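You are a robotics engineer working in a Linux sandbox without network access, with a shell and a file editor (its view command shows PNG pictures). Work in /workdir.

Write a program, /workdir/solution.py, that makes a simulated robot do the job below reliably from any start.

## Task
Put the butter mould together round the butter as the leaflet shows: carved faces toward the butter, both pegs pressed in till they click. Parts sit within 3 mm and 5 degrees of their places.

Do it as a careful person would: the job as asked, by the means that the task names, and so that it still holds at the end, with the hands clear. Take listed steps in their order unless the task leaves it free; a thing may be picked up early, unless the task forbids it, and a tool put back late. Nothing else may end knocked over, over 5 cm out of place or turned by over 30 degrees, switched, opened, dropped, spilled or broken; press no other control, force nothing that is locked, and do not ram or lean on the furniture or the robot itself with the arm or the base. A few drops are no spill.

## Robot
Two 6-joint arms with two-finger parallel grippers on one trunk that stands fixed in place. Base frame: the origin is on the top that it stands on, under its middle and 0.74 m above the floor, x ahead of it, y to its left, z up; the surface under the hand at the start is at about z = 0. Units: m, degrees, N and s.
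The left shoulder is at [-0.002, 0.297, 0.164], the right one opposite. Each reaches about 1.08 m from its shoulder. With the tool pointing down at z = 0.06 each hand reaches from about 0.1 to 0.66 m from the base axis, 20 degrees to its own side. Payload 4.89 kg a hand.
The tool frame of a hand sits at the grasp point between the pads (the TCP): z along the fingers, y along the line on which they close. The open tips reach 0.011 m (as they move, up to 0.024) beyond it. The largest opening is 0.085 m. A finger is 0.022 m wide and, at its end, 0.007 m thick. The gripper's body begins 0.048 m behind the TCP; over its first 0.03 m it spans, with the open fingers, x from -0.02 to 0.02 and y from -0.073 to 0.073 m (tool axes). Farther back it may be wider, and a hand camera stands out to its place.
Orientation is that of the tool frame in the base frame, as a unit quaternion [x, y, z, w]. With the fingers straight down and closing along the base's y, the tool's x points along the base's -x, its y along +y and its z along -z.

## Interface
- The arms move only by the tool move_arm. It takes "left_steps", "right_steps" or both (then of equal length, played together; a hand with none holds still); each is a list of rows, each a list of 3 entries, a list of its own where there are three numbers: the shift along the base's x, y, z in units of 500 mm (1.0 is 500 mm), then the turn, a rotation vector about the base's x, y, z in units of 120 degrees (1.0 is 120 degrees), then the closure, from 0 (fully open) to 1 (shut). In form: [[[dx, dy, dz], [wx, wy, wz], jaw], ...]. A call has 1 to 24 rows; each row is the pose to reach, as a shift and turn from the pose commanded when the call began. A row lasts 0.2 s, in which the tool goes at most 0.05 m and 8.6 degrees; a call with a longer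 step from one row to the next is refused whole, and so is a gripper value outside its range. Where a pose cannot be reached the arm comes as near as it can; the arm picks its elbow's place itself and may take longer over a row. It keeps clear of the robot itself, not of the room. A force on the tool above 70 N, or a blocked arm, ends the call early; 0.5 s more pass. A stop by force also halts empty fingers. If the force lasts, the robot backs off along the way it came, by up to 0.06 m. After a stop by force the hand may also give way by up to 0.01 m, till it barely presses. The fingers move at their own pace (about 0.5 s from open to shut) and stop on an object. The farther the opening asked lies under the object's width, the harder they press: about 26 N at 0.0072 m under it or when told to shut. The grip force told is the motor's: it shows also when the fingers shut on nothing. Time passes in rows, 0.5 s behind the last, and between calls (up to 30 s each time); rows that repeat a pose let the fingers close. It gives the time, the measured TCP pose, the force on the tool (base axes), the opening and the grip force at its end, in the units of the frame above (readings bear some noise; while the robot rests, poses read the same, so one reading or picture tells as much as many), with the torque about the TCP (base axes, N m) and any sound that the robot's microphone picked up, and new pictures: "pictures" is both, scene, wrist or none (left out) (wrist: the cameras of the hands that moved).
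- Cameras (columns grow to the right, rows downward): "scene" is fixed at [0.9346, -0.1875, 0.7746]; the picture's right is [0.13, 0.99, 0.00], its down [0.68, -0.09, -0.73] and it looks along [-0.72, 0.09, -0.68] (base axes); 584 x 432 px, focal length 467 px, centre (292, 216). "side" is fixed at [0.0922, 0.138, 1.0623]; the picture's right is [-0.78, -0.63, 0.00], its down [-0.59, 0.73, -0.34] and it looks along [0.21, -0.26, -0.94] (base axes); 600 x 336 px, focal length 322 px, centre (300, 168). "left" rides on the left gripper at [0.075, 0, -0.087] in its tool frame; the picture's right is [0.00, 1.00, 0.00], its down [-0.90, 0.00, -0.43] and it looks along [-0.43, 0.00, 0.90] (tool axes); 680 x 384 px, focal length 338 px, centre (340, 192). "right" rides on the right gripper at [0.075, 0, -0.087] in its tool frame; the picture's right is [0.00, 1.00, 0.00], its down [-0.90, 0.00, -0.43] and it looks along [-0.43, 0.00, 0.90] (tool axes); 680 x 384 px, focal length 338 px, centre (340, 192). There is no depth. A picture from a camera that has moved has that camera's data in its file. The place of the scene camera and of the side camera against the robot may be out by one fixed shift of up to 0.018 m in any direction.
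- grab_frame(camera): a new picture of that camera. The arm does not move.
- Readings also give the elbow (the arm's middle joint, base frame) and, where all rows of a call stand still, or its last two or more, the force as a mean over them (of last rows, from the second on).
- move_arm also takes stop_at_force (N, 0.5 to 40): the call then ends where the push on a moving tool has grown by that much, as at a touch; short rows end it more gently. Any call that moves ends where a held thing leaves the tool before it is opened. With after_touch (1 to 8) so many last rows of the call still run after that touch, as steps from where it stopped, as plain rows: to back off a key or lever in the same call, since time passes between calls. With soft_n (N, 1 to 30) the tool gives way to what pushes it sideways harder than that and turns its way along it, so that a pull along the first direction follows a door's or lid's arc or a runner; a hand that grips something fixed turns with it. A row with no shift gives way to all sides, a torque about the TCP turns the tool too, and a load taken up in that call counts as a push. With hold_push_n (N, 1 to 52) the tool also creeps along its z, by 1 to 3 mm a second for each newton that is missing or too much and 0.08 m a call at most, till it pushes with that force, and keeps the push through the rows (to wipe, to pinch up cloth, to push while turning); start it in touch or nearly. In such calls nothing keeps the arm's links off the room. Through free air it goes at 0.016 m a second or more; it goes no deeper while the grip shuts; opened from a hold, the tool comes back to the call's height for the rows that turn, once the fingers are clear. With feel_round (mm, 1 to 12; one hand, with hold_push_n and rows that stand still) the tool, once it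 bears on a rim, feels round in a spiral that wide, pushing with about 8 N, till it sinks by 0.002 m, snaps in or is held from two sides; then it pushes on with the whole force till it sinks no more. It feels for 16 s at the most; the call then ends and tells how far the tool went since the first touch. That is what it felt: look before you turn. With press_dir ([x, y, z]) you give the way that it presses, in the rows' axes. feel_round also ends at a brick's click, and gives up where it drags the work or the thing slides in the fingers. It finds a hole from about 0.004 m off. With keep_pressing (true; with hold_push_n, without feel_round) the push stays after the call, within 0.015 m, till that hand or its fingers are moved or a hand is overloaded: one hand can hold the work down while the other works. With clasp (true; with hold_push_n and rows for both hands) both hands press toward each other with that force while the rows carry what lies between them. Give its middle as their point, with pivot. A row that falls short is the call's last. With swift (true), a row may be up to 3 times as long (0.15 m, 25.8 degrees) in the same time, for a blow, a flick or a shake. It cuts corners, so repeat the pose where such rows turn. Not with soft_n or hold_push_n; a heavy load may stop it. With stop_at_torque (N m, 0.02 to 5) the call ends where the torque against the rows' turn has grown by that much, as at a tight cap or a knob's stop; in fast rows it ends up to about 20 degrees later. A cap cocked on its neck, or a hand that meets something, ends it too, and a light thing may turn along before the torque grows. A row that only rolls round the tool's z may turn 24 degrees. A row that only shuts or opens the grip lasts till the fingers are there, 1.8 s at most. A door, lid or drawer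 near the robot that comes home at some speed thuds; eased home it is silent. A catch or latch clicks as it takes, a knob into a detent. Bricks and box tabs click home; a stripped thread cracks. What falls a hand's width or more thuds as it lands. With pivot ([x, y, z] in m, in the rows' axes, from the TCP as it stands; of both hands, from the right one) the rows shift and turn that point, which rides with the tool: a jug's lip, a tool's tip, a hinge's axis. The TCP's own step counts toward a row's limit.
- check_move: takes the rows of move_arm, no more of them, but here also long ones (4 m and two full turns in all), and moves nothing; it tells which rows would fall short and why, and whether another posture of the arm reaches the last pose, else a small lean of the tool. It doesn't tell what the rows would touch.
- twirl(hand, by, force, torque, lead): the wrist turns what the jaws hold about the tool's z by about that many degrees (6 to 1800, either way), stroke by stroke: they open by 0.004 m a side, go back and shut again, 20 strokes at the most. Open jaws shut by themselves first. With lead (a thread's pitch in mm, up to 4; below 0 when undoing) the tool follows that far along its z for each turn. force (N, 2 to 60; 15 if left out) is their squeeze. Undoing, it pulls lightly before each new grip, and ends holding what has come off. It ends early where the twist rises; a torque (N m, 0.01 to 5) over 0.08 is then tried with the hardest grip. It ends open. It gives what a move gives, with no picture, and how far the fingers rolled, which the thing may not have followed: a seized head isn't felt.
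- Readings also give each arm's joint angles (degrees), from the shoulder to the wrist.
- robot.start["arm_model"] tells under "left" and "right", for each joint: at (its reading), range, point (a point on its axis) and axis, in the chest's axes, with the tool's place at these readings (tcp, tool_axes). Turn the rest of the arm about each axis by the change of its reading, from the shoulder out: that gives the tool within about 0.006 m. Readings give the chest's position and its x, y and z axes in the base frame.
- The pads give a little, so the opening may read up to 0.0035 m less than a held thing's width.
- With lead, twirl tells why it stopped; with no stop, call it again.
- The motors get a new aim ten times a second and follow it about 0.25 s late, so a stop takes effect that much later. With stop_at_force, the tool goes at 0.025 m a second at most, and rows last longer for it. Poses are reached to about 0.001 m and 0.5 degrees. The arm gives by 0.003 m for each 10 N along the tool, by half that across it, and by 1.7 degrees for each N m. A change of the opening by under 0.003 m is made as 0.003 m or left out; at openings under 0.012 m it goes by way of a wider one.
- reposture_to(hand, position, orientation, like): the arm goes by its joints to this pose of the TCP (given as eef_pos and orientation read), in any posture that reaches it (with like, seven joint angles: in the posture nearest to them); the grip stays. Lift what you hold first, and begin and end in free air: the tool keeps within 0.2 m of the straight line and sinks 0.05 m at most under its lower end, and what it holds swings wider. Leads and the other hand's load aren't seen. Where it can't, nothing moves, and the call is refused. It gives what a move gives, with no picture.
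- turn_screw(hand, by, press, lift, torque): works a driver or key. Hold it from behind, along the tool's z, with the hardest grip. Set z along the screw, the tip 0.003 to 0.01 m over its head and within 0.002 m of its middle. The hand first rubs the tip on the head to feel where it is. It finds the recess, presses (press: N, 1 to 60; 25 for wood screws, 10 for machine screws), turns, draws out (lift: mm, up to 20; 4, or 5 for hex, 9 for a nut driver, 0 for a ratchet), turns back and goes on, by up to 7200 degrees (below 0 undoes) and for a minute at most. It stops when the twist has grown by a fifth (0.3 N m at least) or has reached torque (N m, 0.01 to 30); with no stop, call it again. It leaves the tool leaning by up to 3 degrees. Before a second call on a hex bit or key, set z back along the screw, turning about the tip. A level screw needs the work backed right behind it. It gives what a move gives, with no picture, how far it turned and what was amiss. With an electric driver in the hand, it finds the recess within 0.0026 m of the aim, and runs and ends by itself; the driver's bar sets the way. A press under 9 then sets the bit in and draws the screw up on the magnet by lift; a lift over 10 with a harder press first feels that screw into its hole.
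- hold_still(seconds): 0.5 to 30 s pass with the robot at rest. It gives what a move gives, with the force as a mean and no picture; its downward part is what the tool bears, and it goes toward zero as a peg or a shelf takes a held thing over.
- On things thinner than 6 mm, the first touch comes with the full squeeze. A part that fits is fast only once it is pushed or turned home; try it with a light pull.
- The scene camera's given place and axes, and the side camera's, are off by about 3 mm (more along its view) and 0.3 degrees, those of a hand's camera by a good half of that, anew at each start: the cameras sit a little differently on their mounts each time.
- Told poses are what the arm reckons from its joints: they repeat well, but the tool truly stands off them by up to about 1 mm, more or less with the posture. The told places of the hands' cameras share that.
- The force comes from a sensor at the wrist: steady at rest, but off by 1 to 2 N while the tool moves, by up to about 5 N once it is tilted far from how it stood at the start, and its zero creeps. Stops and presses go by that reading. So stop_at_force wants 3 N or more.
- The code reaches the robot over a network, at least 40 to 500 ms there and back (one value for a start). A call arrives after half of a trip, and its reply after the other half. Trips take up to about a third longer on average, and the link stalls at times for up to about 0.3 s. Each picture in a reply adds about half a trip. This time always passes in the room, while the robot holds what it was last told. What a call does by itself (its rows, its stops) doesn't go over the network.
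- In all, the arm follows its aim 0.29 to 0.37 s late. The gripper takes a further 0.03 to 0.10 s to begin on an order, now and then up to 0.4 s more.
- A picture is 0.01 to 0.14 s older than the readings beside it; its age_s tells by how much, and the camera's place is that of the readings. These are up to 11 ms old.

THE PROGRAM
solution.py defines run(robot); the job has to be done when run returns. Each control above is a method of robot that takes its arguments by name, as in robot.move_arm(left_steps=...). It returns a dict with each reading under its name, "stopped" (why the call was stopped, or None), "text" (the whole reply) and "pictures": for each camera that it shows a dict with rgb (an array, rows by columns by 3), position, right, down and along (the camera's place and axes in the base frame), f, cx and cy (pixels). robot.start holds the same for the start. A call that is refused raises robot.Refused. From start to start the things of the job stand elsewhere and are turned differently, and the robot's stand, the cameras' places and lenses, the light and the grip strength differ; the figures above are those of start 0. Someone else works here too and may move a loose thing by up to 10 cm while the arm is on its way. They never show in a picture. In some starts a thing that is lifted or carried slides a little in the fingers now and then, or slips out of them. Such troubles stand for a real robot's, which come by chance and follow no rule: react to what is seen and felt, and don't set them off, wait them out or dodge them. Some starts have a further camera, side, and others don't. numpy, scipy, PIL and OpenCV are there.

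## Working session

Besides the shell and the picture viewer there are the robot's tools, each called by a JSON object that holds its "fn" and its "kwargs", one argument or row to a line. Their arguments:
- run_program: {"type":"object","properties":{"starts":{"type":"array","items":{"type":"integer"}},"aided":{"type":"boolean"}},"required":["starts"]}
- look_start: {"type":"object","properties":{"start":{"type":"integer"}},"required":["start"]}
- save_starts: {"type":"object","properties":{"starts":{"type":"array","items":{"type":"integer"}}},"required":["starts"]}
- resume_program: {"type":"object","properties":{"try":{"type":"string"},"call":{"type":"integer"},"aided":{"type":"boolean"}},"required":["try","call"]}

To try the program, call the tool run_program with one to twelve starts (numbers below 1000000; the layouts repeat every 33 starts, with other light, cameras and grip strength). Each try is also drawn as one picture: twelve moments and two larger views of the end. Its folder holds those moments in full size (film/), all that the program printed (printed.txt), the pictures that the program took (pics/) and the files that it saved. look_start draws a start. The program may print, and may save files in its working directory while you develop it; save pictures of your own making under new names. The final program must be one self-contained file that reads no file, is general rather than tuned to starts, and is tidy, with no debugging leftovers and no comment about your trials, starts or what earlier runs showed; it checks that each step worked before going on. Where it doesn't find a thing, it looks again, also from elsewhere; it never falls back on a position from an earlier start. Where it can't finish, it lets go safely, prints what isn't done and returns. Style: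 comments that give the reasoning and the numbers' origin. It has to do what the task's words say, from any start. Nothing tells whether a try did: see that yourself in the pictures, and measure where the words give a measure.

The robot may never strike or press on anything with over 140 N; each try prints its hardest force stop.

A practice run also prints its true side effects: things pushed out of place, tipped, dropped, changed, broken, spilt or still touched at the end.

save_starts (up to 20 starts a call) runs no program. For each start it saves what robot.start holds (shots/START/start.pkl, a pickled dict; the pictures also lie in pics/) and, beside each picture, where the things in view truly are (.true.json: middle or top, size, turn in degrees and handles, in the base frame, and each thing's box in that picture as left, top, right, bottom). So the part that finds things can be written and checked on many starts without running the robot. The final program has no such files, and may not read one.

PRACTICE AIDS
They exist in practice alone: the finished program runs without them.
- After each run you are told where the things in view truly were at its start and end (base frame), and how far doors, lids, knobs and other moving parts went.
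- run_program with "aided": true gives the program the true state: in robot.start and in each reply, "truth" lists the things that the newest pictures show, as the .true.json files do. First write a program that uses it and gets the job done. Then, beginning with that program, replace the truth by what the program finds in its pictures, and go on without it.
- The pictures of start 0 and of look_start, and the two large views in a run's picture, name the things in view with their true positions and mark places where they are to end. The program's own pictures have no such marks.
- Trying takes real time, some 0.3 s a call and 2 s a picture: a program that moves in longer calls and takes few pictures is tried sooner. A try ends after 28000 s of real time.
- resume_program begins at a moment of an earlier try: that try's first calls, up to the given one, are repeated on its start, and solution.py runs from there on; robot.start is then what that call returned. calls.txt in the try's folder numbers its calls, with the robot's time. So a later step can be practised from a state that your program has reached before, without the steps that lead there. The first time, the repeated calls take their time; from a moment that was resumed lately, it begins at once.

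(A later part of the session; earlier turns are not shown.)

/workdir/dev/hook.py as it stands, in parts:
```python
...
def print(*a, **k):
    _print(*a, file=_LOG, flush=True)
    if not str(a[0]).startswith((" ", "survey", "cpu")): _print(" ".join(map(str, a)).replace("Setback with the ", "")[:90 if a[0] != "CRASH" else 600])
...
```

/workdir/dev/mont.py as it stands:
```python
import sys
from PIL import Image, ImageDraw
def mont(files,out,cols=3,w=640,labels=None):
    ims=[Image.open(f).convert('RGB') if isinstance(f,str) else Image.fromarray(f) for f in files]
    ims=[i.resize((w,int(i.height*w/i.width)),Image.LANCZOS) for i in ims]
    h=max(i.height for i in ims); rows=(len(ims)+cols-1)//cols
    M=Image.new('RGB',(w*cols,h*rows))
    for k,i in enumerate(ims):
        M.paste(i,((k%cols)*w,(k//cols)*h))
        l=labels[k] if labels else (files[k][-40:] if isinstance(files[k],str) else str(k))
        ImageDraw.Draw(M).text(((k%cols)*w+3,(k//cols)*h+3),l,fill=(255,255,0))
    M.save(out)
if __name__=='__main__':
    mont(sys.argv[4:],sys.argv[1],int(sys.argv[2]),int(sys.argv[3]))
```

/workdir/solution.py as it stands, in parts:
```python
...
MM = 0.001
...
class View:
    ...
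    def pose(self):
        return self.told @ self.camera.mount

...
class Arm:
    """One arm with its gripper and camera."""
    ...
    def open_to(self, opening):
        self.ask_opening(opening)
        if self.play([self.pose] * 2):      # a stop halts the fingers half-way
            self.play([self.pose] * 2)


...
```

```bash
cd /workdir; cat src/50_scene.py; P=runs/027_start123/pics; python dev/mont.py /tmp/a.png 3 560 $P/007_right.png $P/029_left.png $P/084_left.png $P/089_left.png $P/095_left.png $P/120_left.png $P/172_left.png $P/227_left.png $P/397_right.png
```

```text
# ------------------------------------------------------------------------------------------------
# The leaflet's steps, and what is known to stand where
# ------------------------------------------------------------------------------------------------

# seat: the part's place in the foot's frame. way: (outward, up) in mm from there; the first point
# leaves 15 mm for a part that has slid in the fingers, the second is just clear of the mould.
# shut_in_by: the step after which the part can neither move nor be seen well.
Step = namedtuple("Step", "shape seat way shut_in_by")
STEPS = [
    Step(BLOCK, shift(z=12 * MM), [(0, 33), (0, 22)], 1),
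    Step(BUTTER, shift(z=42 * MM), [(0, 18), (0, 6)], 5),
    # Sides keep away from the butter until they are below it. The wide ones go against the rim,
    # because the narrow ones have only 1 mm of play between them.
    *(Step(WIDE, turn(z=yaw) @ shift(0, 33.6 * MM, 18 * MM),
           [(20, 27), (8, 18), (-0.8, 16), (-0.8, 5)], 6) for yaw in (0, 180)),
    *(Step(NARROW, turn(z=yaw) @ shift(0, 43.2 * MM, 18 * MM),
           [(1.5, 105), (1.5, 94), (1.5, 22), (-0.4, 16)], 6) for yaw in (90, -90)),
    Step(HOOP, shift(z=78 * MM), [(0, 48), (0, 36)], 7),
    Step(PEG, shift(EAR * MM, 0, 13 * MM), [(0, 96), (0, 85)], 8),
    Step(PEG, shift(-EAR * MM, 0, 13 * MM), [(0, 96), (0, 85)], 9),
    Step(PLUNGER, shift(z=88 * MM), [(0, 35), (0, 24)], None)]
# The task allows 3 mm and 5 degrees; the rest is left for the error of measuring.
SEAT_SHIFT, SEAT_TURN = 2.5 * MM, 3.5
# Parts with a colour of their own come first, large pale ones before those that fit inside them.
SEARCH_ORDER = (HOOP, PLUNGER, BUTTER, PEG, PEG, WIDE, WIDE, NARROW, NARROW, BLOCK)
# A right pose has a quality of 0.7 to 0.95, and down to 0.4 where little of the thing shows. A wrong
# one has about 0.2, and up to 0.5 if it is the best of a whole search.
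PASSABLE, CREDIBLE, CONVINCING = 0.35, 0.52, 0.72


@lru_cache(maxsize=None)
def make_mould(steps):
    """The foot with the parts of these steps as one shape; not the butter, which has more play."""
    mould = make_foot()
    for shape, seat, *_ in (STEPS[k] for k in steps if STEPS[k].shape is not BUTTER):
        for hull, colour in zip(shape.hulls, shape.colours):
            mould.add_solid(apply(seat, hull), colour)
        mould.edge_points += list(apply(seat, shape.edge_points))
        mould.edge_ways += list(shape.edge_ways @ seat[:3, :3].T)
        mould.edge_radii += shape.edge_radii
    return mould


def look_alikes(part):
    """The part turned over in every way that leaves its outline nearly the same."""
    points, distance, _ = part.shape.cloud
    centre, size = points[distance < 0].mean(0), np.ptp(part.shape.corners, axis=0)
    return [Thing(part.shape, part.pose @ pose_of(axes, centre) @ shift(*-centre))
            for axes in Rotation.create_group("O").as_matrix()
            if np.allclose(abs(axes) @ size, size, rtol=0.15)]


def turned_right(part, views, others):
    """The part's pose, with the turns settled that its edges leave open."""
    if part.shape is PEG:       # rolled so that its x lies level, for the fingers to close along
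        return part.pose @ turn(z=np.arctan2(-part.pose[2, 0], part.pose[2, 1]) / DEG)
    if part.shape is not BLOCK:
        return part.pose

    def carving(pose):
        # A ring of 13 mm passes the rosette's eight petals, which are darker by 0.5 in log blue.
        ring, votes = apply(pose, circle(13, 30)), 0.0
        for view in views:
            pixels, facing = view.project(ring), unit(view.eye - ring[0]) @ pose[:3, 2]
            light = np.log(sample(view.tones, pixels)[:, 2])
            contrast = np.median(light[1::2] - light[::2])
            hidden = cast(others, view.eye, view.rays(pixels))[0] < length(ring - view.eye)
            if view.shows(pixels).all() and not hidden.any():
                votes += max(0, facing - 0.25) * (contrast - 0.15)
        return votes

    return max(part.pose, part.pose @ shift(z=30 * MM) @ turn(x=180), key=carving)


class Scene:
    def __init__(self):
        self.board = self.foot = None
        self.holders, self.loose = [], []
        self.seated = {}                        # number of the step: its part
        self.random = np.random.default_rng(0)

    def things(self, *but):
        every = [self.foot, *self.seated.values(), *self.loose, *self.holders]
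        return [thing for thing in every if thing and thing not in but]

    def obstacles(self, *but):
        # The top is bare for 30 mm beyond the board, and at least as far as a fallen part lies.
        farthest = max(apply(inverse(self.board.pose), thing.corners)[:, 0].max() for thing in self.things())
        surroundings = Thing(SURROUNDINGS, self.board.pose @ shift(max(0, farthest - 0.18)))
        return self.things(*but) + [self.board, surroundings]

    def missing(self):
        known = Counter(thing.shape for thing in self.things())
        return list((Counter(SEARCH_ORDER) - known).elements())

    def seat(self, number):
        return self.foot.pose @ STEPS[number].seat

    def move_mould(self, pose):
        self.foot.pose = pose
        for number, part in self.seated.items():
            part.pose = self.seat(number)

    def mould(self):
        return Thing(make_mould(tuple(sorted(self.seated))), standing(self.foot.pose))

    def align(self, views, *held):
        """Finds the mould near its last place (the foot slides at a touch); false if it isn't there."""
        within = [part for part in self.seated.values() if part.shape is not BUTTER]
        others = self.things(self.foot, *within) + list(held)
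        near, far = (fit(self.mould(), views, others, (3, 3, 0.3, 0.05, 0.05, 1.5), spans)
                     for spans in ((4, 4, 3, 2), (16, 10, 6, 4, 3, 2)))
        # A wide search may take one of the many parallel edges for the next, so it must do better.
        seen = far if far.edge_share > near.edge_share + 0.05 else near
        if seen.edge_share < (PASSABLE if held else CREDIBLE):
            return False
        self.move_mould(seen.pose)
        return True

    def find_mould(self, views):
        known = self.things(self.foot, *self.seated.values())
        found = self.search(FOOT, views, known, WORK_AREA)
        # The bar is lower here: the cameras are yet to be calibrated, or parts hide the foot.
        if not found or found.edge_share < PASSABLE:
            raise Setback("the mould's foot is not to be seen")
        self.foot = self.foot or found
        self.move_mould(max((found.pose @ same for same in FOOT.alike),
                            key=lambda pose: pose[:3, 0] @ self.foot.pose[:3, 0]))

    def search(self, shape, views, known, area):
        """The best sighting of such a part among what is not yet known, if there is any."""
        def upright(guess):
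            holder = [Thing(HOLDERS[shape], guess.pose)] if shape in HOLDERS and not self.board else []
            return fit(guess, views, known + holder, LEVEL if shape in (FOOT, *HOLDERS) else ANYHOW, spans)

        def overlap(seen):
            return -gap([seen], known + [self.board, Thing(TOP, self.board.pose)]) if self.board else 0

        def merit(seen):
            # Looks alone don't tell where a ledge is that faces down, but it can't be in the board.
            return seen.quality - 0.02 * max(0, overlap(seen) / MM - 1)

        spans = (12, 10, 6, 4, 3)
        found = sorted(map(upright, propose_upright(shape, views, known, area)), key=merit)[-1:]
        found += [upright(Thing(shape, best.pose @ turn(z=yaw))) for best in found for yaw in (-10, 10)]
        if self.board and shape is not FOOT:
            relief = Relief([self.mould(), self.board], -3 * MM)
            found += [fit(guess, views, known, ANYHOW, spans)
                      for guess in propose_tumbled(shape, views, known, area, relief, self.random)]
            found += [fit(guess, views, known, ANYHOW, spans)
                      for best in sorted(found, key=merit)[-1:] for guess in look_alikes(best)]
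        # A few edge points also fit a drawing on the leaflet. A peg in its cup or in the mould
        # overlaps by 4 mm, as the models have no holes; much more than that cannot be.
        return max((each for each in found if each.seen > 30 and overlap(each) < 10 * MM),
                   key=merit, default=None)

    def find_missing(self, views, areas=(WORK_AREA,), bar=CREDIBLE):
        for shape in self.missing():
            found = (self.search(shape, views, self.things(), area) for area in areas)
            part = max(filter(None, found), key=lambda seen: seen.quality, default=None)
            if part and part.quality > bar:
                part.pose = turned_right(part, views, self.things())
                self.loose.append(part)
                if shape in HOLDERS and not self.board:
                    self.holders.append(Thing(HOLDERS[shape], part.pose))
        self.sort_in()

    def confirm(self, part, views):
        """Whether the part is about where it was thought to be; if so, corrects its pose."""
        others = self.things(part)
        old = Sighting(part.shape, part.pose, views, others)
        if old.seen < 20:
            return True
        new = fit(part, views, others, (3, 3, 1, 3, 3, 5), (16, 10, 6, 4, 3))
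        pose = turned_right(new if new.edge_share > old.edge_share + 0.08 else old, views, others)
        stayed = is_near(part, pose, SEAT_SHIFT, SEAT_TURN)
        if max(old.edge_share, new.edge_share) > CREDIBLE if stayed else new.quality > CONVINCING:
            part.pose = pose
            return True
        return False

    def review(self, views, point, radius):
        """Checks the parts round point that may have moved; forgets and returns those not seen there."""
        for part in [part for k, part in self.seated.items() if STEPS[k].shut_in_by not in self.seated]:
            self.unseat(part)
        gone = [part for part in self.loose
                if length(part.middle[:2] - point[:2]) < radius and not self.confirm(part, views)]
        self.loose = [part for part in self.loose if part not in gone]
        self.sort_in()
        return gone

    def recover(self, views, areas, gone):
        """Searches for as long as parts turn up, since each may be what hid another from sight."""
        before = self.missing()
        if len(before) > 1:
            self.find_missing(views, areas, CONVINCING)
        if self.missing() == before:
            self.find_missing(views, areas, CREDIBLE)
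        if self.missing() != before:
            for part in gone:
                alike = [other for other in self.things() if other.shape is part.shape]
                if part.shape in self.missing() and gap([part], alike) > 0 and self.confirm(part, views):
                    self.loose.append(part)
            self.recover(views, areas, gone)

    def sort_in(self):
        """Counts the parts that are in their places as seated."""
        for (number, step), part in itertools.product(enumerate(STEPS), list(self.loose)):
            if part.shape is step.shape and is_near(part, self.seat(number), SEAT_SHIFT, SEAT_TURN):
                self.loose.remove(part)
                self.seated[number] = part
        if 1 in self.seated and BLOCK in self.missing():        # the butter can only lie there on it
            self.seated[0] = Thing(BLOCK, self.seat(0))
        self.move_mould(self.foot.pose)

    def in_the_way(self, part, number):
        """The uppermost loose or later part that lies on this one or over its place, if any does."""
        points = np.vstack([part.feelers, apply(self.seat(number), part.shape.feelers)])
        points[:, 2] = np.maximum(0, points[:, 2])       # the bare top covers nothing
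        others = self.loose + [other for later, other in self.seated.items() if later > number]
        return max((other for other in others
                    if other is not part and Relief([other], -3 * MM).depth(points) > 5 * MM),
                   key=lambda other: other.middle[2], default=None)

    def unseat(self, part):
        self.seated = {number: other for number, other in self.seated.items() if other is not part}
        self.loose = [other for other in self.loose if other is not part] + [part]

    def ground(self, part):
        """Takes out the cameras' error in height for a part that lies on the board or the top."""
        points = part.feelers
        on_board = self.board.distance(points * [1, 1, 0] + [0, 0, BOARD_TOP / 2]) < -2 * MM
        sunk = (on_board * BOARD_TOP - points[:, 2]).max()
        if -1.5 * MM < sunk < 4 * MM:
            part.pose = shift(z=sunk) @ part.pose

    def free_spots(self, *but):
        """The three roomiest places on the board, away from its far edge and from the arms' bases."""
        x, y = np.mgrid[-0.09:0.061:0.01, -0.27:0.271:0.01].reshape(2, -1)
        points = apply(self.board.pose, np.c_[x, y, np.full(len(x), BOARD_TOP)])
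        taken = np.vstack([thing.feelers[:, :2] for thing in self.things(*but)])
        room, spots = KDTree(taken).query(points[:, :2])[0] - 0.1 * abs(y), []
        for _ in range(3):
            spots.append(points[room.argmax()])
            room[length(points - spots[-1]) < 0.12] = -1
        return spots
```

View /tmp/a.png

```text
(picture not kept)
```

```bash
cd /workdir; grep -n "^24\|start 24\| 24:" dev/truths.txt | head; sed -n '1,3p' dev/truths.txt; grep -n "def make_butter" -A14 src/20_shapes.py; cat src/40_arm.py; cat runs/027_start123/pics/095_left.json
```

```text
--- 0
[0.5608, 0.0188, 0.3367] [0.4794, -0.4521, 0.3053] ['scene', 'right', 'left', 'side'] [ 0.9346 -0.1875  0.7746]
   blue dairy board [0.32, -0.135, 0.018] [0.68, 0.32, 0.036] -90.0 0 [0.0, 0.036]
179:def make_butter(x=1.0, y=1.0, z=1.0):
180-    """The pat, squeezed to these shares of its size."""
181-    over = shift(z=46 * MM) @ turn(x=180)
182-    butter = Shape("butter", [HALF_TURN, over, over @ HALF_TURN])
183-    butter.add_rounded_box(35.7 * x, 25.5 * y, (23 - 23 * z, 23 + 23 * z), 5, YELLOW)
184-    return butter
185-
186-
187-def make_side(name, half, half_at_top, ledge):
188-    """The carved face is at -y; the chamfer and the ledge for the hoop are on the other face."""
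189-    side = Shape(name)
190-    side.add_box([(half, 5, 0), (half, 5, 87), (half_at_top, 3.7, 90, (0, -1.3))], PALE)
191-    side.add_box([(ledge, 3, 50.2), (ledge, 3, 59.8)], CHERRY, (0, 7.8))
192-    return side
193-


# ------------------------------------------------------------------------------------------------
# Moving
# ------------------------------------------------------------------------------------------------

FULL_OPENING = 85 * MM
CAMERA = (0.075, 0, -0.087)         # in the tool's frame
DOWN = turn(y=180)                  # the fingers straight down, closing along y
UNIT_SHIFT, UNIT_TURN = 0.5, 120    # what 1.0 stands for in a row of move_arm
ROW_SHIFT, ROW_TURN = 20 * MM, 7.0  # an easy pace: a row may go 50 mm and 8.6 degrees
# From arm_model: the wrist's middle lies this far behind the TCP, beyond the fourth axis and off
# the arm's plane; upper arm and forearm together are 0.817 m, less what keeps the elbow bent.
WRIST_BACK, WRIST_OUT, WRIST_ASIDE, STRETCH = 0.242, 0.100, 0.134, 0.78


class Setback(Exception):
    """Something did not go as meant; things have to be looked at afresh."""


def at_height(pose, z):
    return shift(z=z - pose[2, 3]) @ pose


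def yaw_and_lean(pose):
    """Splits a tool's turn into turn(z=yaw) @ turn(*lean) @ DOWN."""
    _, _, z, w = Rotation.from_matrix((pose @ DOWN)[:3, :3]).as_quat()
    yaw = 2 * np.arctan2(z, w) / DEG
    return yaw, turn_of(turn(z=-yaw) @ pose @ DOWN)


def straight(start, goal, stride=ROW_SHIFT):
    way, turned = goal[:3, 3] - start[:3, 3], turn_of(inverse(start) @ goal)
    count = int(max(length(way), length(turned) / ROW_TURN * ROW_SHIFT) / stride) + 1
    return [shift(*way * k / count) @ start @ turn(*turned * k / count) for k in range(1, count + 1)]


def through(stops, stride):
    return [pose for leg in zip(stops, stops[1:]) for pose in straight(*leg, stride)]


class Relief:
    """The height of things over the work area, spread sideways by margin (shrunk, if negative)."""
    CELL, CORNER, SIZE = 3 * MM, np.array([-0.05, -0.8]), (280, 480)

    def __init__(self, things, margin):
        self.ground = np.indices(self.SIZE).T * self.CELL + self.CORNER
        eye = np.array([0.3, 0.0, 100.0])       # so high that its rays are as good as vertical
        rays = unit(np.pad(self.ground.reshape(-1, 2), ((0, 0), (0, 1))) - eye)
        heights = np.maximum(0, eye[2] + cast(things, eye, rays)[0] * rays[:, 2])
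        disc = cv2.getStructuringElement(cv2.MORPH_ELLIPSE, (2 * round(abs(margin) / self.CELL) + 1,) * 2)
        spread = cv2.dilate if margin > 0 else cv2.erode
        self.heights = spread(np.float32(heights).reshape(self.ground.shape[:2]), disc)

    def depth(self, points):
        """How far the deepest of these points lies under it; for a stack of such sets, of each."""
        cells = np.rint((points[..., :2] - self.CORNER) / self.CELL).astype(int)
        cells = np.clip(cells, 0, np.subtract(self.SIZE, 1))
        return (self.heights[cells[..., 1], cells[..., 0]] - points[..., 2]).max(-1)


class Arm:
    """One arm with its gripper and camera."""

    def __init__(self, robot, side):
        self.robot, self.side = robot, side
        self.sign = 1 if side == "left" else -1
        first_joint = robot.start["arm_model"][side]["point"][0]
        self.shoulder = np.add(robot.start["chest position"], [*first_joint[:2], 0])
        self.camera = Camera()
        self.jaw, self.clicks = 0.0, 0
        self.doubtful = []          # the ends of moves that turned out to be beyond it
        self.read(robot.start)

    def read(self, reply):
        self.pose = pose_of(Rotation.from_quat(reply[self.side + "_orientation"]).as_matrix(),
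                            reply[self.side + "_eef_pos"])
        self.opening = reply[self.side + "_grip_width"]
        self.squeeze = reply[self.side + "_finger_force"]
        self.force = np.array(reply[self.side + "_force"])
        self.clicks += any(sound in str(reply.get("heard")) for sound in ("snap", "click"))

    def look(self):
        picture = self.robot.grab_frame(camera=self.side)["pictures"][self.side]
        return View(picture, self.camera, self.pose, self.opening)

    def radius(self, points):
        return length(points[..., :2] - self.shoulder[:2])

    def wrist(self, poses):
        """For one pose or many: the bearing of the arm's plane, the last joint's twist, WRIST's pose."""
        middle = poses[..., :3, 3] - WRIST_BACK * poses[..., :3, 2]
        x, y, _ = (middle - self.shoulder).T
        bearing = np.arctan2(y, x) + self.sign * np.arcsin(np.minimum(1, WRIST_ASIDE / np.hypot(x, y)))
        normal = np.stack([-np.sin(bearing), np.cos(bearing), 0 * bearing], -1)
        outward, inward = unit(np.cross(poses[..., :3, 2], normal)), self.sign * normal
        twist = np.arctan2(*(-(outward * poses[..., :3, k]).sum(-1) for k in (1, 0)))
        frames = poses.copy()
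        frames[..., :3, :] = np.stack([outward, inward, np.cross(outward, inward), middle], -1)
        return bearing / DEG, twist / DEG, frames

    def strain(self, poses):
        """How awkward each pose is: least with the tool upright at half reach, inf beyond the limits."""
        _, twist, frames = self.wrist(poses)
        stretch = length(frames[:, :3] @ [-WRIST_OUT, WRIST_ASIDE, 0, 1] - self.shoulder)
        lean, radius = angle_between(poses[:, :3, 2], [0, 0, -1]), self.radius(poses[:, :3, 3])
        possible = (lean < 62) & (abs(twist) < 163) & (0.2 < stretch) & (stretch < STRETCH)
        # The wrist has to stay ahead of the trunk and away from the other arm's shoulder.
        possible &= (frames[:, 0, 3] > 0.08) & (self.radius(frames[:, :2, 3] * [1, -1]) > 0.2)
        strain = (lean / 25) ** 2 + (lean / 48) ** 6 + abs(twist) / 900 + 3 * abs(radius - 0.5)
        marks = [(0, 0, 0), CAMERA]
        for pose in self.doubtful:
            strain += 8 * (length(apply(poses, marks) - apply(pose, marks)).max(1) < 15 * MM)
        return np.where(possible, strain, np.inf)

    def body(self, pose, opening):
        return [Thing(make_hand(round(opening, 3)), pose), Thing(WRIST, self.wrist(pose)[2])]

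    def across(self, start, goal):
        """A straight line, ends included, with the wrist turning the way that its stops allow."""
        ends = []
        for pose in (start, goal):
            (yaw, lean), (bearing, twist, _) = yaw_and_lean(pose), self.wrist(pose)
            ends.append(np.r_[pose[:3, 3], yaw + 360 * round((bearing + twist - yaw) / 360), lean])
        change = ends[1] - ends[0]
        count = max(length(change[:3]) / ROW_SHIFT, (abs(change[3]) + length(change[4:])) / ROW_TURN)
        return [shift(*at[:3]) @ turn(z=at[3]) @ turn(*at[4:]) @ DOWN
                for at in np.linspace(*ends, int(count) + 2)]

    def lift(self, pose, relief, load=None):
        """How far the tool must rise from pose to pass the relief; load is a thing in its frame.

        A load is kept low, as a careful person keeps it, and the empty hand goes well clear.
        """
        points = [thing.feelers for thing in self.body(pose, FULL_OPENING / 2)]
        points.append(apply(pose, load.feelers if load else make_hand(FULL_OPENING).corners))
        return relief.depth(np.vstack(points)) + (15 if load else 30) * MM

    def route(self, start, goal, relief, load=None):
        """Straight up, over the relief in one hump with ramps to either side, and straight down."""
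        poses = self.across(start, goal)
        needed = [pose[2, 3] + self.lift(pose, relief, load) for pose in poses]
        needed[0], needed[-1] = max(needed[0], start[2, 3]), max(needed[-1], goal[2, 3])
        one_hump = np.minimum(np.maximum.accumulate(needed), np.maximum.accumulate(needed[::-1])[::-1])
        rows = np.arange(len(poses))
        poses = [at_height(pose, (one_hump - ROW_SHIFT * abs(rows - k)).max())
                 for k, pose in enumerate(poses)]
        return straight(start, poses[0], 10 * MM) + poses[1:] + straight(poses[-1], goal, 10 * MM)

    def steps(self, poses):
        # Rows count from the pose last commanded. In free air that is the pose read, but for a
        # small error that every move then takes back.
        rows, before = [], np.zeros(3)
        for pose in poses:
            turned = turn_of(pose @ inverse(self.pose))
            if length(turned - before) > 180:       # it has passed half a turn
                turned -= 360 * unit(turned)
            shifted = pose[:3, 3] - self.pose[:3, 3]
            rows.append([(shifted / UNIT_SHIFT).tolist(), (turned / UNIT_TURN).tolist(), self.jaw])
            before = turned
        return {self.side + "_steps": rows}

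    def reaches(self, *legs):
        """Whether the arm can follow these lists of poses, by the 24 rows that a check takes."""
        every = sum(map(len, legs)) // (24 - len(legs)) + 1
        poses = [pose for leg in legs for pose in leg[::-every][::-1]]
        try:
            return "fall short" not in self.robot.check_move(**self.steps(poses))["text"]
        except self.robot.Refused:
            return False

    def play(self, poses, **options):
        """Goes through the poses; gives the reason if that was stopped."""
        for k in range(0, len(poses), 24):
            if not is_at(self.pose, poses[k], 48 * MM, 8.4):
                raise Setback("the arm fell short")
            try:
                reply = self.robot.move_arm(**self.steps(poses[k:k + 24]), **options)
            except self.robot.Refused as refusal:
                raise Setback(str(refusal)) from refusal
            self.read(reply)
            if reply["stopped"]:
                return reply["stopped"]
        return None

    def follow(self, poses, **options):
        """Goes through the poses, where nothing should be in the way."""
        stopped = self.play(poses, **options)
        if stopped or not is_at(self.pose, poses[-1], 12 * MM, 5):
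            raise Setback(stopped or "the arm fell short")

    def move(self, goal, stride=ROW_SHIFT, **options):
        self.follow(straight(self.pose, goal, stride), **options)

    def settle(self, goal):
        """Moves to goal and takes out the millimetre by which a single move may miss it."""
        for _ in range(3):
            if not is_at(self.pose, goal, 0.3 * MM, 0.15):
                self.move(goal, 10 * MM)

    def swing(self, bearings):
        """Goes round its base by these bearings, high enough to pass the leaflet (0.27 m)."""
        poses = straight(self.pose, at_height(self.pose, max(self.pose[2, 3], 0.21)))
        for bearing in bearings:
            goal = shift(*self.shoulder[:2]) @ turn(z=bearing) @ shift(0.38, 0, 0.34) @ DOWN
            poses += self.across(poses[-1], goal)[1:]
        self.follow(poses)

    def ask_opening(self, opening):
        """Sets the opening that the next move brings along."""
        self.jaw = float(np.clip(1 - opening / FULL_OPENING, 0, 1))

    def open_to(self, opening):
        self.ask_opening(opening)
        if self.play([self.pose] * 2):      # a stop halts the fingers half-way
            self.play([self.pose] * 2)
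{"position": [0.2547, -0.2483, 0.1157], "right": [0.5889, -0.8082, -0.0045], "down": [-0.6036, -0.4434, 0.6626], "along": [-0.5375, -0.3875, -0.7489], "f": 338.1, "cx": 340.0, "cy": 192.0, "age_s": 0.02}
```

```bash
cd /workdir; cat dev/build.sh; cat dev/hook.py; ls dev; ls runs/027_start123/film
```

```text
#!/bin/sh
cd /workdir
case "$1" in
final) cat src/*.py > solution.py;;
"") cat src/*.py dev/hook.py > solution.py;;
*) (cat src/*.py; sed "/^#EXTRA/r dev/$1.py" dev/hook.py) > solution.py;;
esac
python -c "import ast;ast.parse(open('/workdir/solution.py').read())"; wc -l solution.py


# ---- dev hook ----
import pickle as _pk, traceback as _tb, sys as _sys, time as _time
np.set_printoptions(precision=1, suppress=True, linewidth=200)
_SHOTS = []; _FITS = []; _STATES = []; _N = [0]
_LOG = open("log.txt", "w")
_print = print
def print(*a, **k):
    _print(*a, file=_LOG, flush=True)
    if not str(a[0]).startswith((" ", "survey", "cpu")): _print(" ".join(map(str, a)).replace("Setback with the ", "")[:90 if a[0] != "CRASH" else 600])
def _wrap(cls, name):
    def deco(f):
        old = getattr(cls, name)
        setattr(cls, name, lambda self, *a, **k: f(old, self, *a, **k))
    return deco
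def _look(self):
    rep = self.robot.grab_frame(camera=self.side)
    pic = dict(rep["pictures"][self.side])
    v = View(pic, self.camera, self.pose, self.opening)
    pic.update(tag=_sys._getframe(1).f_code.co_name, side=self.side, tp=self.pose[:3, 3].copy(), tR=self.pose[:3, :3].copy(), w=self.opening, truth=rep.get("truth"), mount=self.camera.mount, gain=self.camera.gain)
    v.index = len(_SHOTS); v.truth = rep.get("truth"); _SHOTS.append(pic)
    return v
Arm.look = _look
_fit = fit
def fit(thing, views, others, slack, *a, **k):
    r = _fit(thing, views, others, slack, *a, **k)
    f = _sys._getframe(1)
    while f.f_code.co_name.startswith("<") or f.f_code.co_name == "upright": f = f.f_back
    who = f.f_code.co_name
    if who == "align": _A.append((thing, r, views, others))
    if who not in ("search", "measure", "align"): _note(who, thing, r, views, others)
    if who == "measure": _M.append((r, views, others))
    return r
_M = []; _A = []
@_wrap(Scene, "align")
def _(old, self, *a):
    _A.clear(); r = old(self, *a); _note("align", *_A[int(_A[1][1].edge_share > _A[0][1].edge_share + .05)]); return r
def _note(who, thing, r, views, others):
    d = inverse(thing.pose @ shift(*thing.shape.middle)) @ r.pose @ shift(*thing.shape.middle)
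    print(f"       {who} {thing.shape.name} v{views[0].index}-{views[-1].index} e{r.edge_share:.2f} c{r.colour_share:.2f} n{r.seen:.0f} moved", d[:3, 3] / MM, turn_of(d))
    _FITS.append((who, thing.shape.name, thing.pose.copy(), r.pose.copy(), [v.index for v in views], [(o.shape.name, o.pose.copy()) for o in others]))
@_wrap(Job, "measure")
def _(old, self, goal):
    _M.clear(); before = Thing(self.hold.load.shape, self.arm.pose @ self.hold.load.pose)
    try: old(self, goal)
    finally:
        if _M:
            best = max(_M, key=lambda m: m[0].edge_share); _note("measure", before, *best)
@_wrap(Scene, "search")
def _(old, self, shape, views, known, area):
    t = _time.process_time(); r = old(self, shape, views, known, area)
    if self.board:
        if r: _note("search", r, r, views, known); print("   found", shape.name, r.middle / MM, "up", r.pose[2, :3] * 10, "yaw", round(yaw_of(r.pose)), f"q{r.quality:.2f} cpu{_time.process_time()-t:.0f}")
        else: print("   found no", shape.name)
    return r
def _state(self):
    s = self.scene; d = lambda t: (t.shape.name, t.pose.copy())
    return dict(board=s.board.pose, foot=s.foot.pose, holders=[(k.name, t.pose) for t in s.holders for k in HOLDERS if HOLDERS[k] is t.shape], loose=[d(t) for t in s.loose], seated=list(s.seated), clicked=set(self.clicked), unchecked=self.unchecked, arm=self.arm.side, cams=[(a.camera.gain, a.camera.mount) for a in self.arms], shot=len(_SHOTS), time=self.arm.reply["time"])
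@_wrap(Job, "survey")
def _(old, self):
    old(self)
    print("survey", " ".join(f"{t.shape.name[:4]}{getattr(t,'quality',0):.2f}" for t in [self.scene.foot, self.scene.board] + self.scene.loose), self.scene.board.middle / MM, *[a.camera.mount[:3, 3] / MM for a in self.arms])
@_wrap(Job, "take_stock")
def _(old, self, after):
    if self.scene.board: _STATES.append(_state(self)); print("   state", len(_STATES) - 1, "t", self.arm.reply["time"], "shot", len(_SHOTS))
    old(self, after)
@_wrap(Job, "choose")
def _(old, self, planner):
    part = planner.part; _STATES.append(_state(self)); t = _time.process_time(); r = old(self, planner)
    if not r: print(f"  NOPLAN s{len(_STATES)-1} {part.shape.name} cpu{_time.process_time()-t:.0f}")
    if r:
        m = r[0]; end = self.tool_at(m.goal, inverse(m.grip), (0, 0))
        print(f"  PLAN s{len(_STATES)-1} {part.shape.name} {m.arm.side} cost {m.cost:.1f} w{m.width/MM:.0f}/{m.opening/MM:.0f} tip", apply(m.grip, (0, 0, tip_reach(m.width))) / MM, f"lean {angle_between((part.pose @ m.path[0])[:3, 2], (0, 0, -1)):.0f}>{angle_between(end[:3, 2], (0, 0, -1)):.0f}", "SCOOP" * (len(m.path) > 1), "seat" if m.goal.in_mould else f"rest {end[:2, 3] / MM} up {m.goal.stance[2, :3]}", f"cpu{_time.process_time()-t:.0f}", "t", self.arm.reply["time"])
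    return r
@_wrap(Job, "push")
def _(old, self, planner):
    t = _time.process_time(); old(self, planner); print("  PUSH", planner.part not in self.scene.loose, self.arm.pose[:3, 3] / MM, f"cpu{_time.process_time()-t:.0f}")
@_wrap(Job, "lower")
def _(old, self, poses):
    r = old(self, poses); print(f"     lowered {r/MM:.1f}", self.arm.force, "BLOCKED" * int(r > 3.5 * MM)); return r
@_wrap(Arm, "open_to")
def _(old, self, w):
    old(self, w); print(f"       grip {w/MM:.1f} -> {self.opening/MM:.1f} F{self.squeeze}", self.force)
@_wrap(Arm, "read")
def _(old, self, reply):
    old(self, reply); self.reply = reply
    x = {k: str(v)[-60:] for k, v in reply.items() if v and k in ("stopped", "heard") and "as much as was asked" not in str(v)}
    if x: print("     REPLY", self.side, x, self.pose[:3, 3] / MM, self.force, round(self.opening / MM, 1), 't', reply['time'])
class _Robot:
    def __init__(self, robot): self._r = robot
    def __getattr__(self, name): return getattr(self._r, name)
    def check_move(self, **k):
        try: r = self._r.check_move(**k)
        except self._r.Refused as e: print("       check REFUSED", str(e)[:200]); raise
        if "fall short" in r["text"]: print("       check", len(list(k.values())[0]), r["text"][:170].replace("hand would fall short", "").replace("(1 is at the shoulder)", ""))
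        return r
#EXTRA
_run = run
def run(robot):
    try:
        _run(_Robot(robot))
    except Exception:
        print('CRASH', _tb.format_exc()[-500:]); print(' ', _tb.format_exc())
    _pk.dump(_SHOTS, open("shots.pkl", "wb")); _pk.dump(_FITS, open("fits.pkl", "wb")); _pk.dump(_STATES, open("states.pkl", "wb"))
    print("cpu", round(_time.process_time()))
a.png
b.png
base0.py
bias.py
build.sh
cal.py
col.pkl
colours.py
common.py
drops.py
ed.py
ev.py
ev2.py
final_v1.py
final_v2.py
fits.py
hook.py
kin.py
l.sh
lab.py
low.py
mc.py
measure.py
measure2.py
mont.py
o1
o2
q.py
reach.py
realign.py
resurvey.py
show.py
srch.py
st.py
t_survey.py
truths.py
truths.txt
wide.py
x_butter.py
00_0s.png
01_48s.png
02_116s.png
03_181s.png
04_284s.png
05_436s.png
06_720s.png
07_893s.png
08_1105s.png
09_1366s.png
10_1691s.png
11_2075s.png
```

```bash
cd /workdir
awk '/^--- 24/{f=1} /^--- 25/{f=0} f' dev/truths.txt | grep -i butter
cat > dev/pinchlab.py <<'E'

def run(robot):
    arm = Arm(robot, "left")
    print([t for t in robot.start.get("truth", []) if "pat" in str(t)])
    print("start", arm.opening, arm.squeeze, arm.force, arm.pose[:3, 3])
    width = 52 * MM
    for ask in width - np.arange(0.75, 5, 0.25) * MM:
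        arm.open_to(ask + 3.3 * MM)
        a = (round(arm.opening / MM, 2), arm.squeeze)
        arm.open_to(ask)
        print(round(ask / MM, 2), a, round(arm.opening / MM, 2), arm.squeeze, arm.force)
        if arm.squeeze > 3: break
    robot.grab_frame(camera="left")
E
cat src/*.py dev/pinchlab.py > solution.py; grep -n "BUTTER" src/60_plan.py src/20_shapes.py | head -20
```

```text
   butter mould foot [0.35, -0.135, 0.027] [0.196, 0.12, 0.03] -90.0 0 [0.012, 0.042]
   butter mould leaflet [0.618, 0.064, 0.133] [0.42, 0.193, 0.265] -92.0 0 [0.0, 0.265]
   butter plunger [0.192, -0.069, 0.044] [0.074, 0.054, 0.063] 2.0 0 [0.012, 0.075]
   cold butter pat [0.174, -0.308, 0.035] [0.072, 0.052, 0.046] 36.0 0 [0.012, 0.058]
src/60_plan.py:13:    BUTTER: [((0, 0, 26), Y, 52, 0), ((0, 0, 26), X, 72, 0), ((0, 0, 23), Z, 46, 3)],
src/60_plan.py:37:           BUTTER: [[(0, 0), (180, 0)], ON_A_SIDE],
src/20_shapes.py:256:FOOT, BLOCK, BUTTER = make_foot(), make_block(), make_butter()
```

{"fn": "resume_program", "kwargs": {
  "try": "027_start123",
  "call": 74,
  "aided": true
}}

```text
start 123: the program ran to its end; ended at 163 s after 9 calls; force stops 0; side effects: bm butter is still touched; picture: runs/028_start123/film.png
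truly, at the start (base frame, m): carved rosette block middle [0.186, -0.207, 0.027], turned 147.0 degrees; cold butter pat middle [0.174, -0.308, 0.035], turned 36.0 degrees; wide mould side middle [0.448, 0.065, 0.057], turned -90.0 degrees; wide mould side middle [0.363, 0.125, 0.057], turned -90.0 degrees; narrow mould side middle [0.448, -0.315, 0.057], turned -90.0 degrees; narrow mould side middle [0.448, -0.415, 0.057], turned -90.0 degrees; mould hoop middle [0.207, 0.099, 0.02], turned 3.0 degrees; butter plunger middle [0.192, -0.069, 0.044], turned 2.0 degrees; locking peg middle [0.34, -0.315, 0.064], turned -90.0 degrees; locking peg middle [0.34, -0.415, 0.064], turned -90.0 degrees; butter mould leaflet middle [0.618, 0.064, 0.133], turned -92.0 degrees; folded green t-shirt middle [0.595, -0.62, 0.031], turned 91.0 degrees; yellow t-shirt middle [0.608, -0.295, 0.032], its own corners (two of the hem, then the upper outer ends) [[0.547, -0.298, 0.002], [0.601, -0.292, 0.001], [0.642, -0.396, 0.001], [0.558, -0.217, 0.001]], the middle of its top edge [0.691, -0.304, 0.003], 19% lying open; folded blue t-shirt middle [0.585, -0.624, 0.01], turned 89.0 degrees; butter mould foot middle [0.35, -0.135, 0.027], turned -90.0 degrees; blue dairy board middle [0.32, -0.135, 0.018], turned -90.0 degrees
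truly, at the end (base frame, m): carved rosette block middle [0.35, -0.135, 0.039], turned 90.0 degrees; cold butter pat middle [0.174, -0.307, 0.035], turned 36.0 degrees; wide mould side middle [0.448, 0.065, 0.057], turned -90.0 degrees; wide mould side middle [0.363, 0.125, 0.057], turned -90.0 degrees; narrow mould side middle [0.448, -0.315, 0.057], turned -90.0 degrees; narrow mould side middle [0.448, -0.415, 0.057], turned -90.0 degrees; mould hoop middle [0.207, 0.099, 0.02], turned 3.0 degrees; butter plunger middle [0.192, -0.069, 0.044], turned 2.0 degrees; locking peg middle [0.34, -0.315, 0.064], turned -90.0 degrees; locking peg middle [0.34, -0.415, 0.064], turned -90.0 degrees; blue dairy board middle [0.32, -0.135, 0.018], turned -90.0 degrees; butter mould foot middle [0.35, -0.135, 0.027], turned -90.0 degrees; yellow t-shirt middle [0.608, -0.295, 0.032], its own corners (two of the hem, then the upper outer ends) [[0.547, -0.298, 0.002], [0.601, -0.292, 0.001], [0.642, -0.396, 0.001], [0.558, -0.217, 0.001]], the middle of its top edge [0.691, -0.304, 0.003], 19% lying open
[{'name': 'cold butter pat', 'centre': [0.174, -0.308, 0.035], 'size': [0.072, 0.052, 0.046], 'yaw': 36.0, 'tilt': 0, 'foot_top_z': [0.012, 0.058]}]
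start 0.0699 0.0 [-0.3  1.2  0.5] [ 0.177  -0.3044  0.0532]
51.25 (54.8, 0.1) 51.9 0.8 [ 0.8 -0.2  1.1]
51.0 (55.1, 0.0) 51.6 1.0 [0.2 0.6 0.7]
50.75 (54.5, 0.1) 51.3 1.6 [-0.2  1.4  0.7]
50.5 (53.9, 0.0) 49.9 3.8 [0.  0.2 0.2]
```

```bash
cd /workdir; cat > dev/pinchlab.py <<'E'

def run(robot):
    arm = Arm(robot, "left")
    print("start", arm.opening, arm.squeeze, arm.force, arm.pose[:3, 3])
    print(robot.start["text"][:600])
    r = robot.grab_frame(camera="left")
    print([t for t in r.get("truth", []) if "pat" in str(t)])
E
cat src/*.py dev/pinchlab.py > solution.py; sed -n 1,60p src/60_plan.py; python - <<'E'
from PIL import Image
ims=[Image.open(f'/workdir/runs/027_start123/film/{n}.png').crop((100,170,400,340)).resize((750,425)) for n in ('02_116s','03_181s','04_284s','05_436s')]
o=Image.new('RGB',(1500,850))
for k,i in enumerate(ims): o.paste(i,(750*(k%2),425*(k//2)))
o.save('/tmp/a.png')
E
```

```text
# ------------------------------------------------------------------------------------------------
# Choosing how to grip a part and where to take it
# ------------------------------------------------------------------------------------------------

# Where a part can be pinched: a point between the pads (mm), the line on which they close, the
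# width there (mm), and a cost that is 0 for the grip that a person would choose.
X, Y, Z = turn(z=90), np.eye(4), turn(x=90)
PINCHES = {
    BLOCK: [((0, 0, 25), Y, 55, 0), ((0, 0, 25), X, 75, 1), ((0, 0, 10), Y, 55, 1), ((0, 0, 10), X, 75, 2),
            ((0, 0, 15), Z, 30, 1)],
    BUTTER: [((0, 0, 26), Y, 52, 0), ((0, 0, 26), X, 72, 0), ((0, 0, 23), Z, 46, 3)],
    WIDE: [((0, 0, 83), Y, 10, 0), ((0, 0, 7), Y, 10, 1), ((0, 8, 55), X, 72, 0),
           *(((x, 0, z), Y, 10, 2) for x in (-38, 38) for z in (12, 35, 80))],
    NARROW: [((0, 0, 83), Y, 10, 0), ((0, 0, 7), Y, 10, 1), *(((0, 0, z), X, 55, 2) for z in (65, 45, 20)),
             *(((x, 0, z), Y, 10, 2) for x in (-20, 20) for z in (35, 78)), ((0, 8, 55), X, 31, 2)],
    HOOP: [*(((x, 0, 10), Y, 28, 0) for x in (-EAR, EAR)), *(((x, 0, 8), Z, 16, 2) for x in (-EAR, EAR)),
           *(((0, y, 10), Y, 14, 2) for y in (-46, 46)), *(((0, y, 8), Z, 16, 2) for y in (-46, 46)),
           *(((x, y, 8), X, 14, 3) for x in (-56, 56) for y in (-26.5, 26.5))],
    PEG: [*(((0, 0, 93), turn(z=roll), 22, roll % 90 > 0) for roll in (0, 90, 75, 105)),
          *(((0, 0, z), line, 10, 2) for line in (X, Y) for z in (65, 25))],
    PLUNGER: [((0, 0, 48), X, 30, 0), ((0, 0, 48), Y, 30, 0), ((0, 0, 6), Y, 54, 3), ((0, 0, 6), X, 74, 3)]}
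# Where a finger can go under the wide side: x and z (mm) on an edge of its ledge's face, the way
# inward from there (degrees about y), and how far it is to the opposite edge. The pads stay 9 mm
# from the ledge, as the part shifts on them.
SCOOPS = [*((x, z, inward, 87) for z, inward in ((87, 180), (0, 0)) for x in (0, -22, 22)),
          *((x, z, inward, 96) for x, inward in ((-48, 90), (48, 270)) for z in (15, 30, 80))]
# The stages of a scoop: the share of the full tilt, and, so as not to lose the edge as it rises, how
# far the finger has pushed the part ahead and has worked deeper under it (mm).
SCOOP_STAGES = ((0, -5, 0), (0, 4, 0), (0.25, 8, 2), (0.5, 12, 4), (0.75, 15, 6), (1, 16, 6))

# The turns (rotation vectors) in which a part rests on the board: upright first, then those from
# which it takes more and more new grips to get it upright.
ON_A_SIDE = [(90, 0), (-90, 0), (0, 90), (0, -90)]
STANCES = {BLOCK: [[(0, 0)], ON_A_SIDE],
           BUTTER: [[(0, 0), (180, 0)], ON_A_SIDE],
           WIDE: [[(0, 0)], [(90, 0), (0, 90), (0, -90)], [(180, 0)]],
           NARROW: [[(0, 0)], [(90, 0), (-83.3, 0), (0, 90), (0, -90)]],
           HOOP: [[(0, 0), (180, 0)]],
           PEG: [[(86, 0), (-86, 0), (0, 86), (0, -86)]],
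           PLUNGER: [[(0, 0)], [(104, 0), (-104, 0), (0, 115), (0, -115)]]}

# The part is to end at foot @ place @ stance, coming by way as in STEPS. onward is the cost of the
# moves that are left to make from there.
Goal = namedtuple("Goal", "place stance way in_mould onward", defaults=[0])
# grip is the tool's pose in the held part's frame. The fingers come in at opening, go along path
# (poses in the frame of the part as it lay; for a plain pinch just the grip) and close on width.
Move = namedtuple("Move", "cost arm grip path width opening goal")
# Like grips at one place of a part, as arrays; sides numbers the directions that they come from.
Family = namedtuple("Family", "width openings grips paths costs sides")
RELEASE = 6 * MM        # the fingers open only this much to let go, as other parts stand close by
BACK_OFF = shift(z=-45 * MM)                    # takes the finger tips well clear of the deepest grip
PUSH_OPENING = 30 * MM                          # two tips this far apart keep a part from veering
PUSH_BENDS = (0.04, -0.04, 0.1, -0.1, 9)        # radii; the last one is as good as straight


def pinch_family(shape, aim, line, width, cost):
    """The grips at this aim, with the hand coming from any side and biting more or less deeply."""
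    bites = np.array(list(itertools.product(range(0, 360, 15), (0, 5, -5, 10, -10), range(8, -25, -3))))
```

{"fn": "resume_program", "kwargs": {
  "try": "027_start123",
  "call": 93,
  "aided": true
}}

```text
start 123: the program ran to its end; ended at 176 s after 1 calls; force stops 0; side effects: bm butter is still touched; picture: runs/029_start123/film.png
truly, at the start (base frame, m): carved rosette block middle [0.186, -0.207, 0.027], turned 147.0 degrees; cold butter pat middle [0.174, -0.308, 0.035], turned 36.0 degrees; wide mould side middle [0.448, 0.065, 0.057], turned -90.0 degrees; wide mould side middle [0.363, 0.125, 0.057], turned -90.0 degrees; narrow mould side middle [0.448, -0.315, 0.057], turned -90.0 degrees; narrow mould side middle [0.448, -0.415, 0.057], turned -90.0 degrees; mould hoop middle [0.207, 0.099, 0.02], turned 3.0 degrees; butter plunger middle [0.192, -0.069, 0.044], turned 2.0 degrees; locking peg middle [0.34, -0.315, 0.064], turned -90.0 degrees; locking peg middle [0.34, -0.415, 0.064], turned -90.0 degrees; butter mould leaflet middle [0.618, 0.064, 0.133], turned -92.0 degrees; folded green t-shirt middle [0.595, -0.62, 0.031], turned 91.0 degrees; yellow t-shirt middle [0.608, -0.295, 0.032], its own corners (two of the hem, then the upper outer ends) [[0.547, -0.298, 0.002], [0.601, -0.292, 0.001], [0.642, -0.396, 0.001], [0.558, -0.217, 0.001]], the middle of its top edge [0.691, -0.304, 0.003], 19% lying open; folded blue t-shirt middle [0.585, -0.624, 0.01], turned 89.0 degrees; butter mould foot middle [0.35, -0.135, 0.027], turned -90.0 degrees; blue dairy board middle [0.32, -0.135, 0.018], turned -90.0 degrees
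truly, at the end (base frame, m): carved rosette block middle [0.35, -0.135, 0.039], turned 90.0 degrees; cold butter pat middle [0.174, -0.308, 0.035], turned 36.0 degrees; wide mould side middle [0.448, 0.065, 0.057], turned -90.0 degrees; wide mould side middle [0.363, 0.125, 0.057], turned -90.0 degrees; narrow mould side middle [0.448, -0.315, 0.057], turned -90.0 degrees; narrow mould side middle [0.448, -0.415, 0.057], turned -90.0 degrees; mould hoop middle [0.207, 0.099, 0.02], turned 3.0 degrees; butter plunger middle [0.192, -0.069, 0.044], turned 2.0 degrees; locking peg middle [0.34, -0.315, 0.064], turned -90.0 degrees; locking peg middle [0.34, -0.415, 0.064], turned -90.0 degrees; blue dairy board middle [0.32, -0.135, 0.018], turned -90.0 degrees; butter mould foot middle [0.35, -0.135, 0.027], turned -90.0 degrees; yellow t-shirt middle [0.608, -0.295, 0.032], its own corners (two of the hem, then the upper outer ends) [[0.547, -0.298, 0.002], [0.601, -0.292, 0.001], [0.642, -0.396, 0.001], [0.558, -0.217, 0.001]], the middle of its top edge [0.691, -0.304, 0.003], 19% lying open
start 0.0499 0.1 [-0.1  0.3  0.5] [ 0.1771 -0.3049  0.0524]
time: 175.6
left_eef_pos: [0.1771, -0.3049, 0.0524]
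left_orientation: [0.941, 0.309, -0.129, 0.045]
left_force: [-0.1, 0.3, 0.5]
left_mean force: [-0.04, 0.41, 0.49]
left_ft_torque: [-0.05, -0.02, 0.03]
left_grip_width: 0.0499
left_finger_force: 0.1
left_joint angles: [65.2, 38.7, 0.0, 84.8, 127.0, 74.6, -78.0]
left_elbow: [0.1651, 0.1761, 0.496]
right_eef_pos: [-0.1839, -0.7117, 0.3398]
right_orientation: [0.906, 0.423, 0.0, -0.001]
right_force: [0.9, -0.1, -0.2]
right_mean force: [1.02, -0.13, -0.09]
right_ft_torque: [0.04, 0.1, -0.01]
right_grip_width: 0.0853
right_finger_force: 0.0
right_j
[{'name': 'cold butter pat', 'centre': [0.174, -0.308, 0.035], 'size': [0.072, 0.052, 0.046], 'yaw': 36.0, 'tilt': 0, 'foot_top_z': [0.012, 0.058]}]
```

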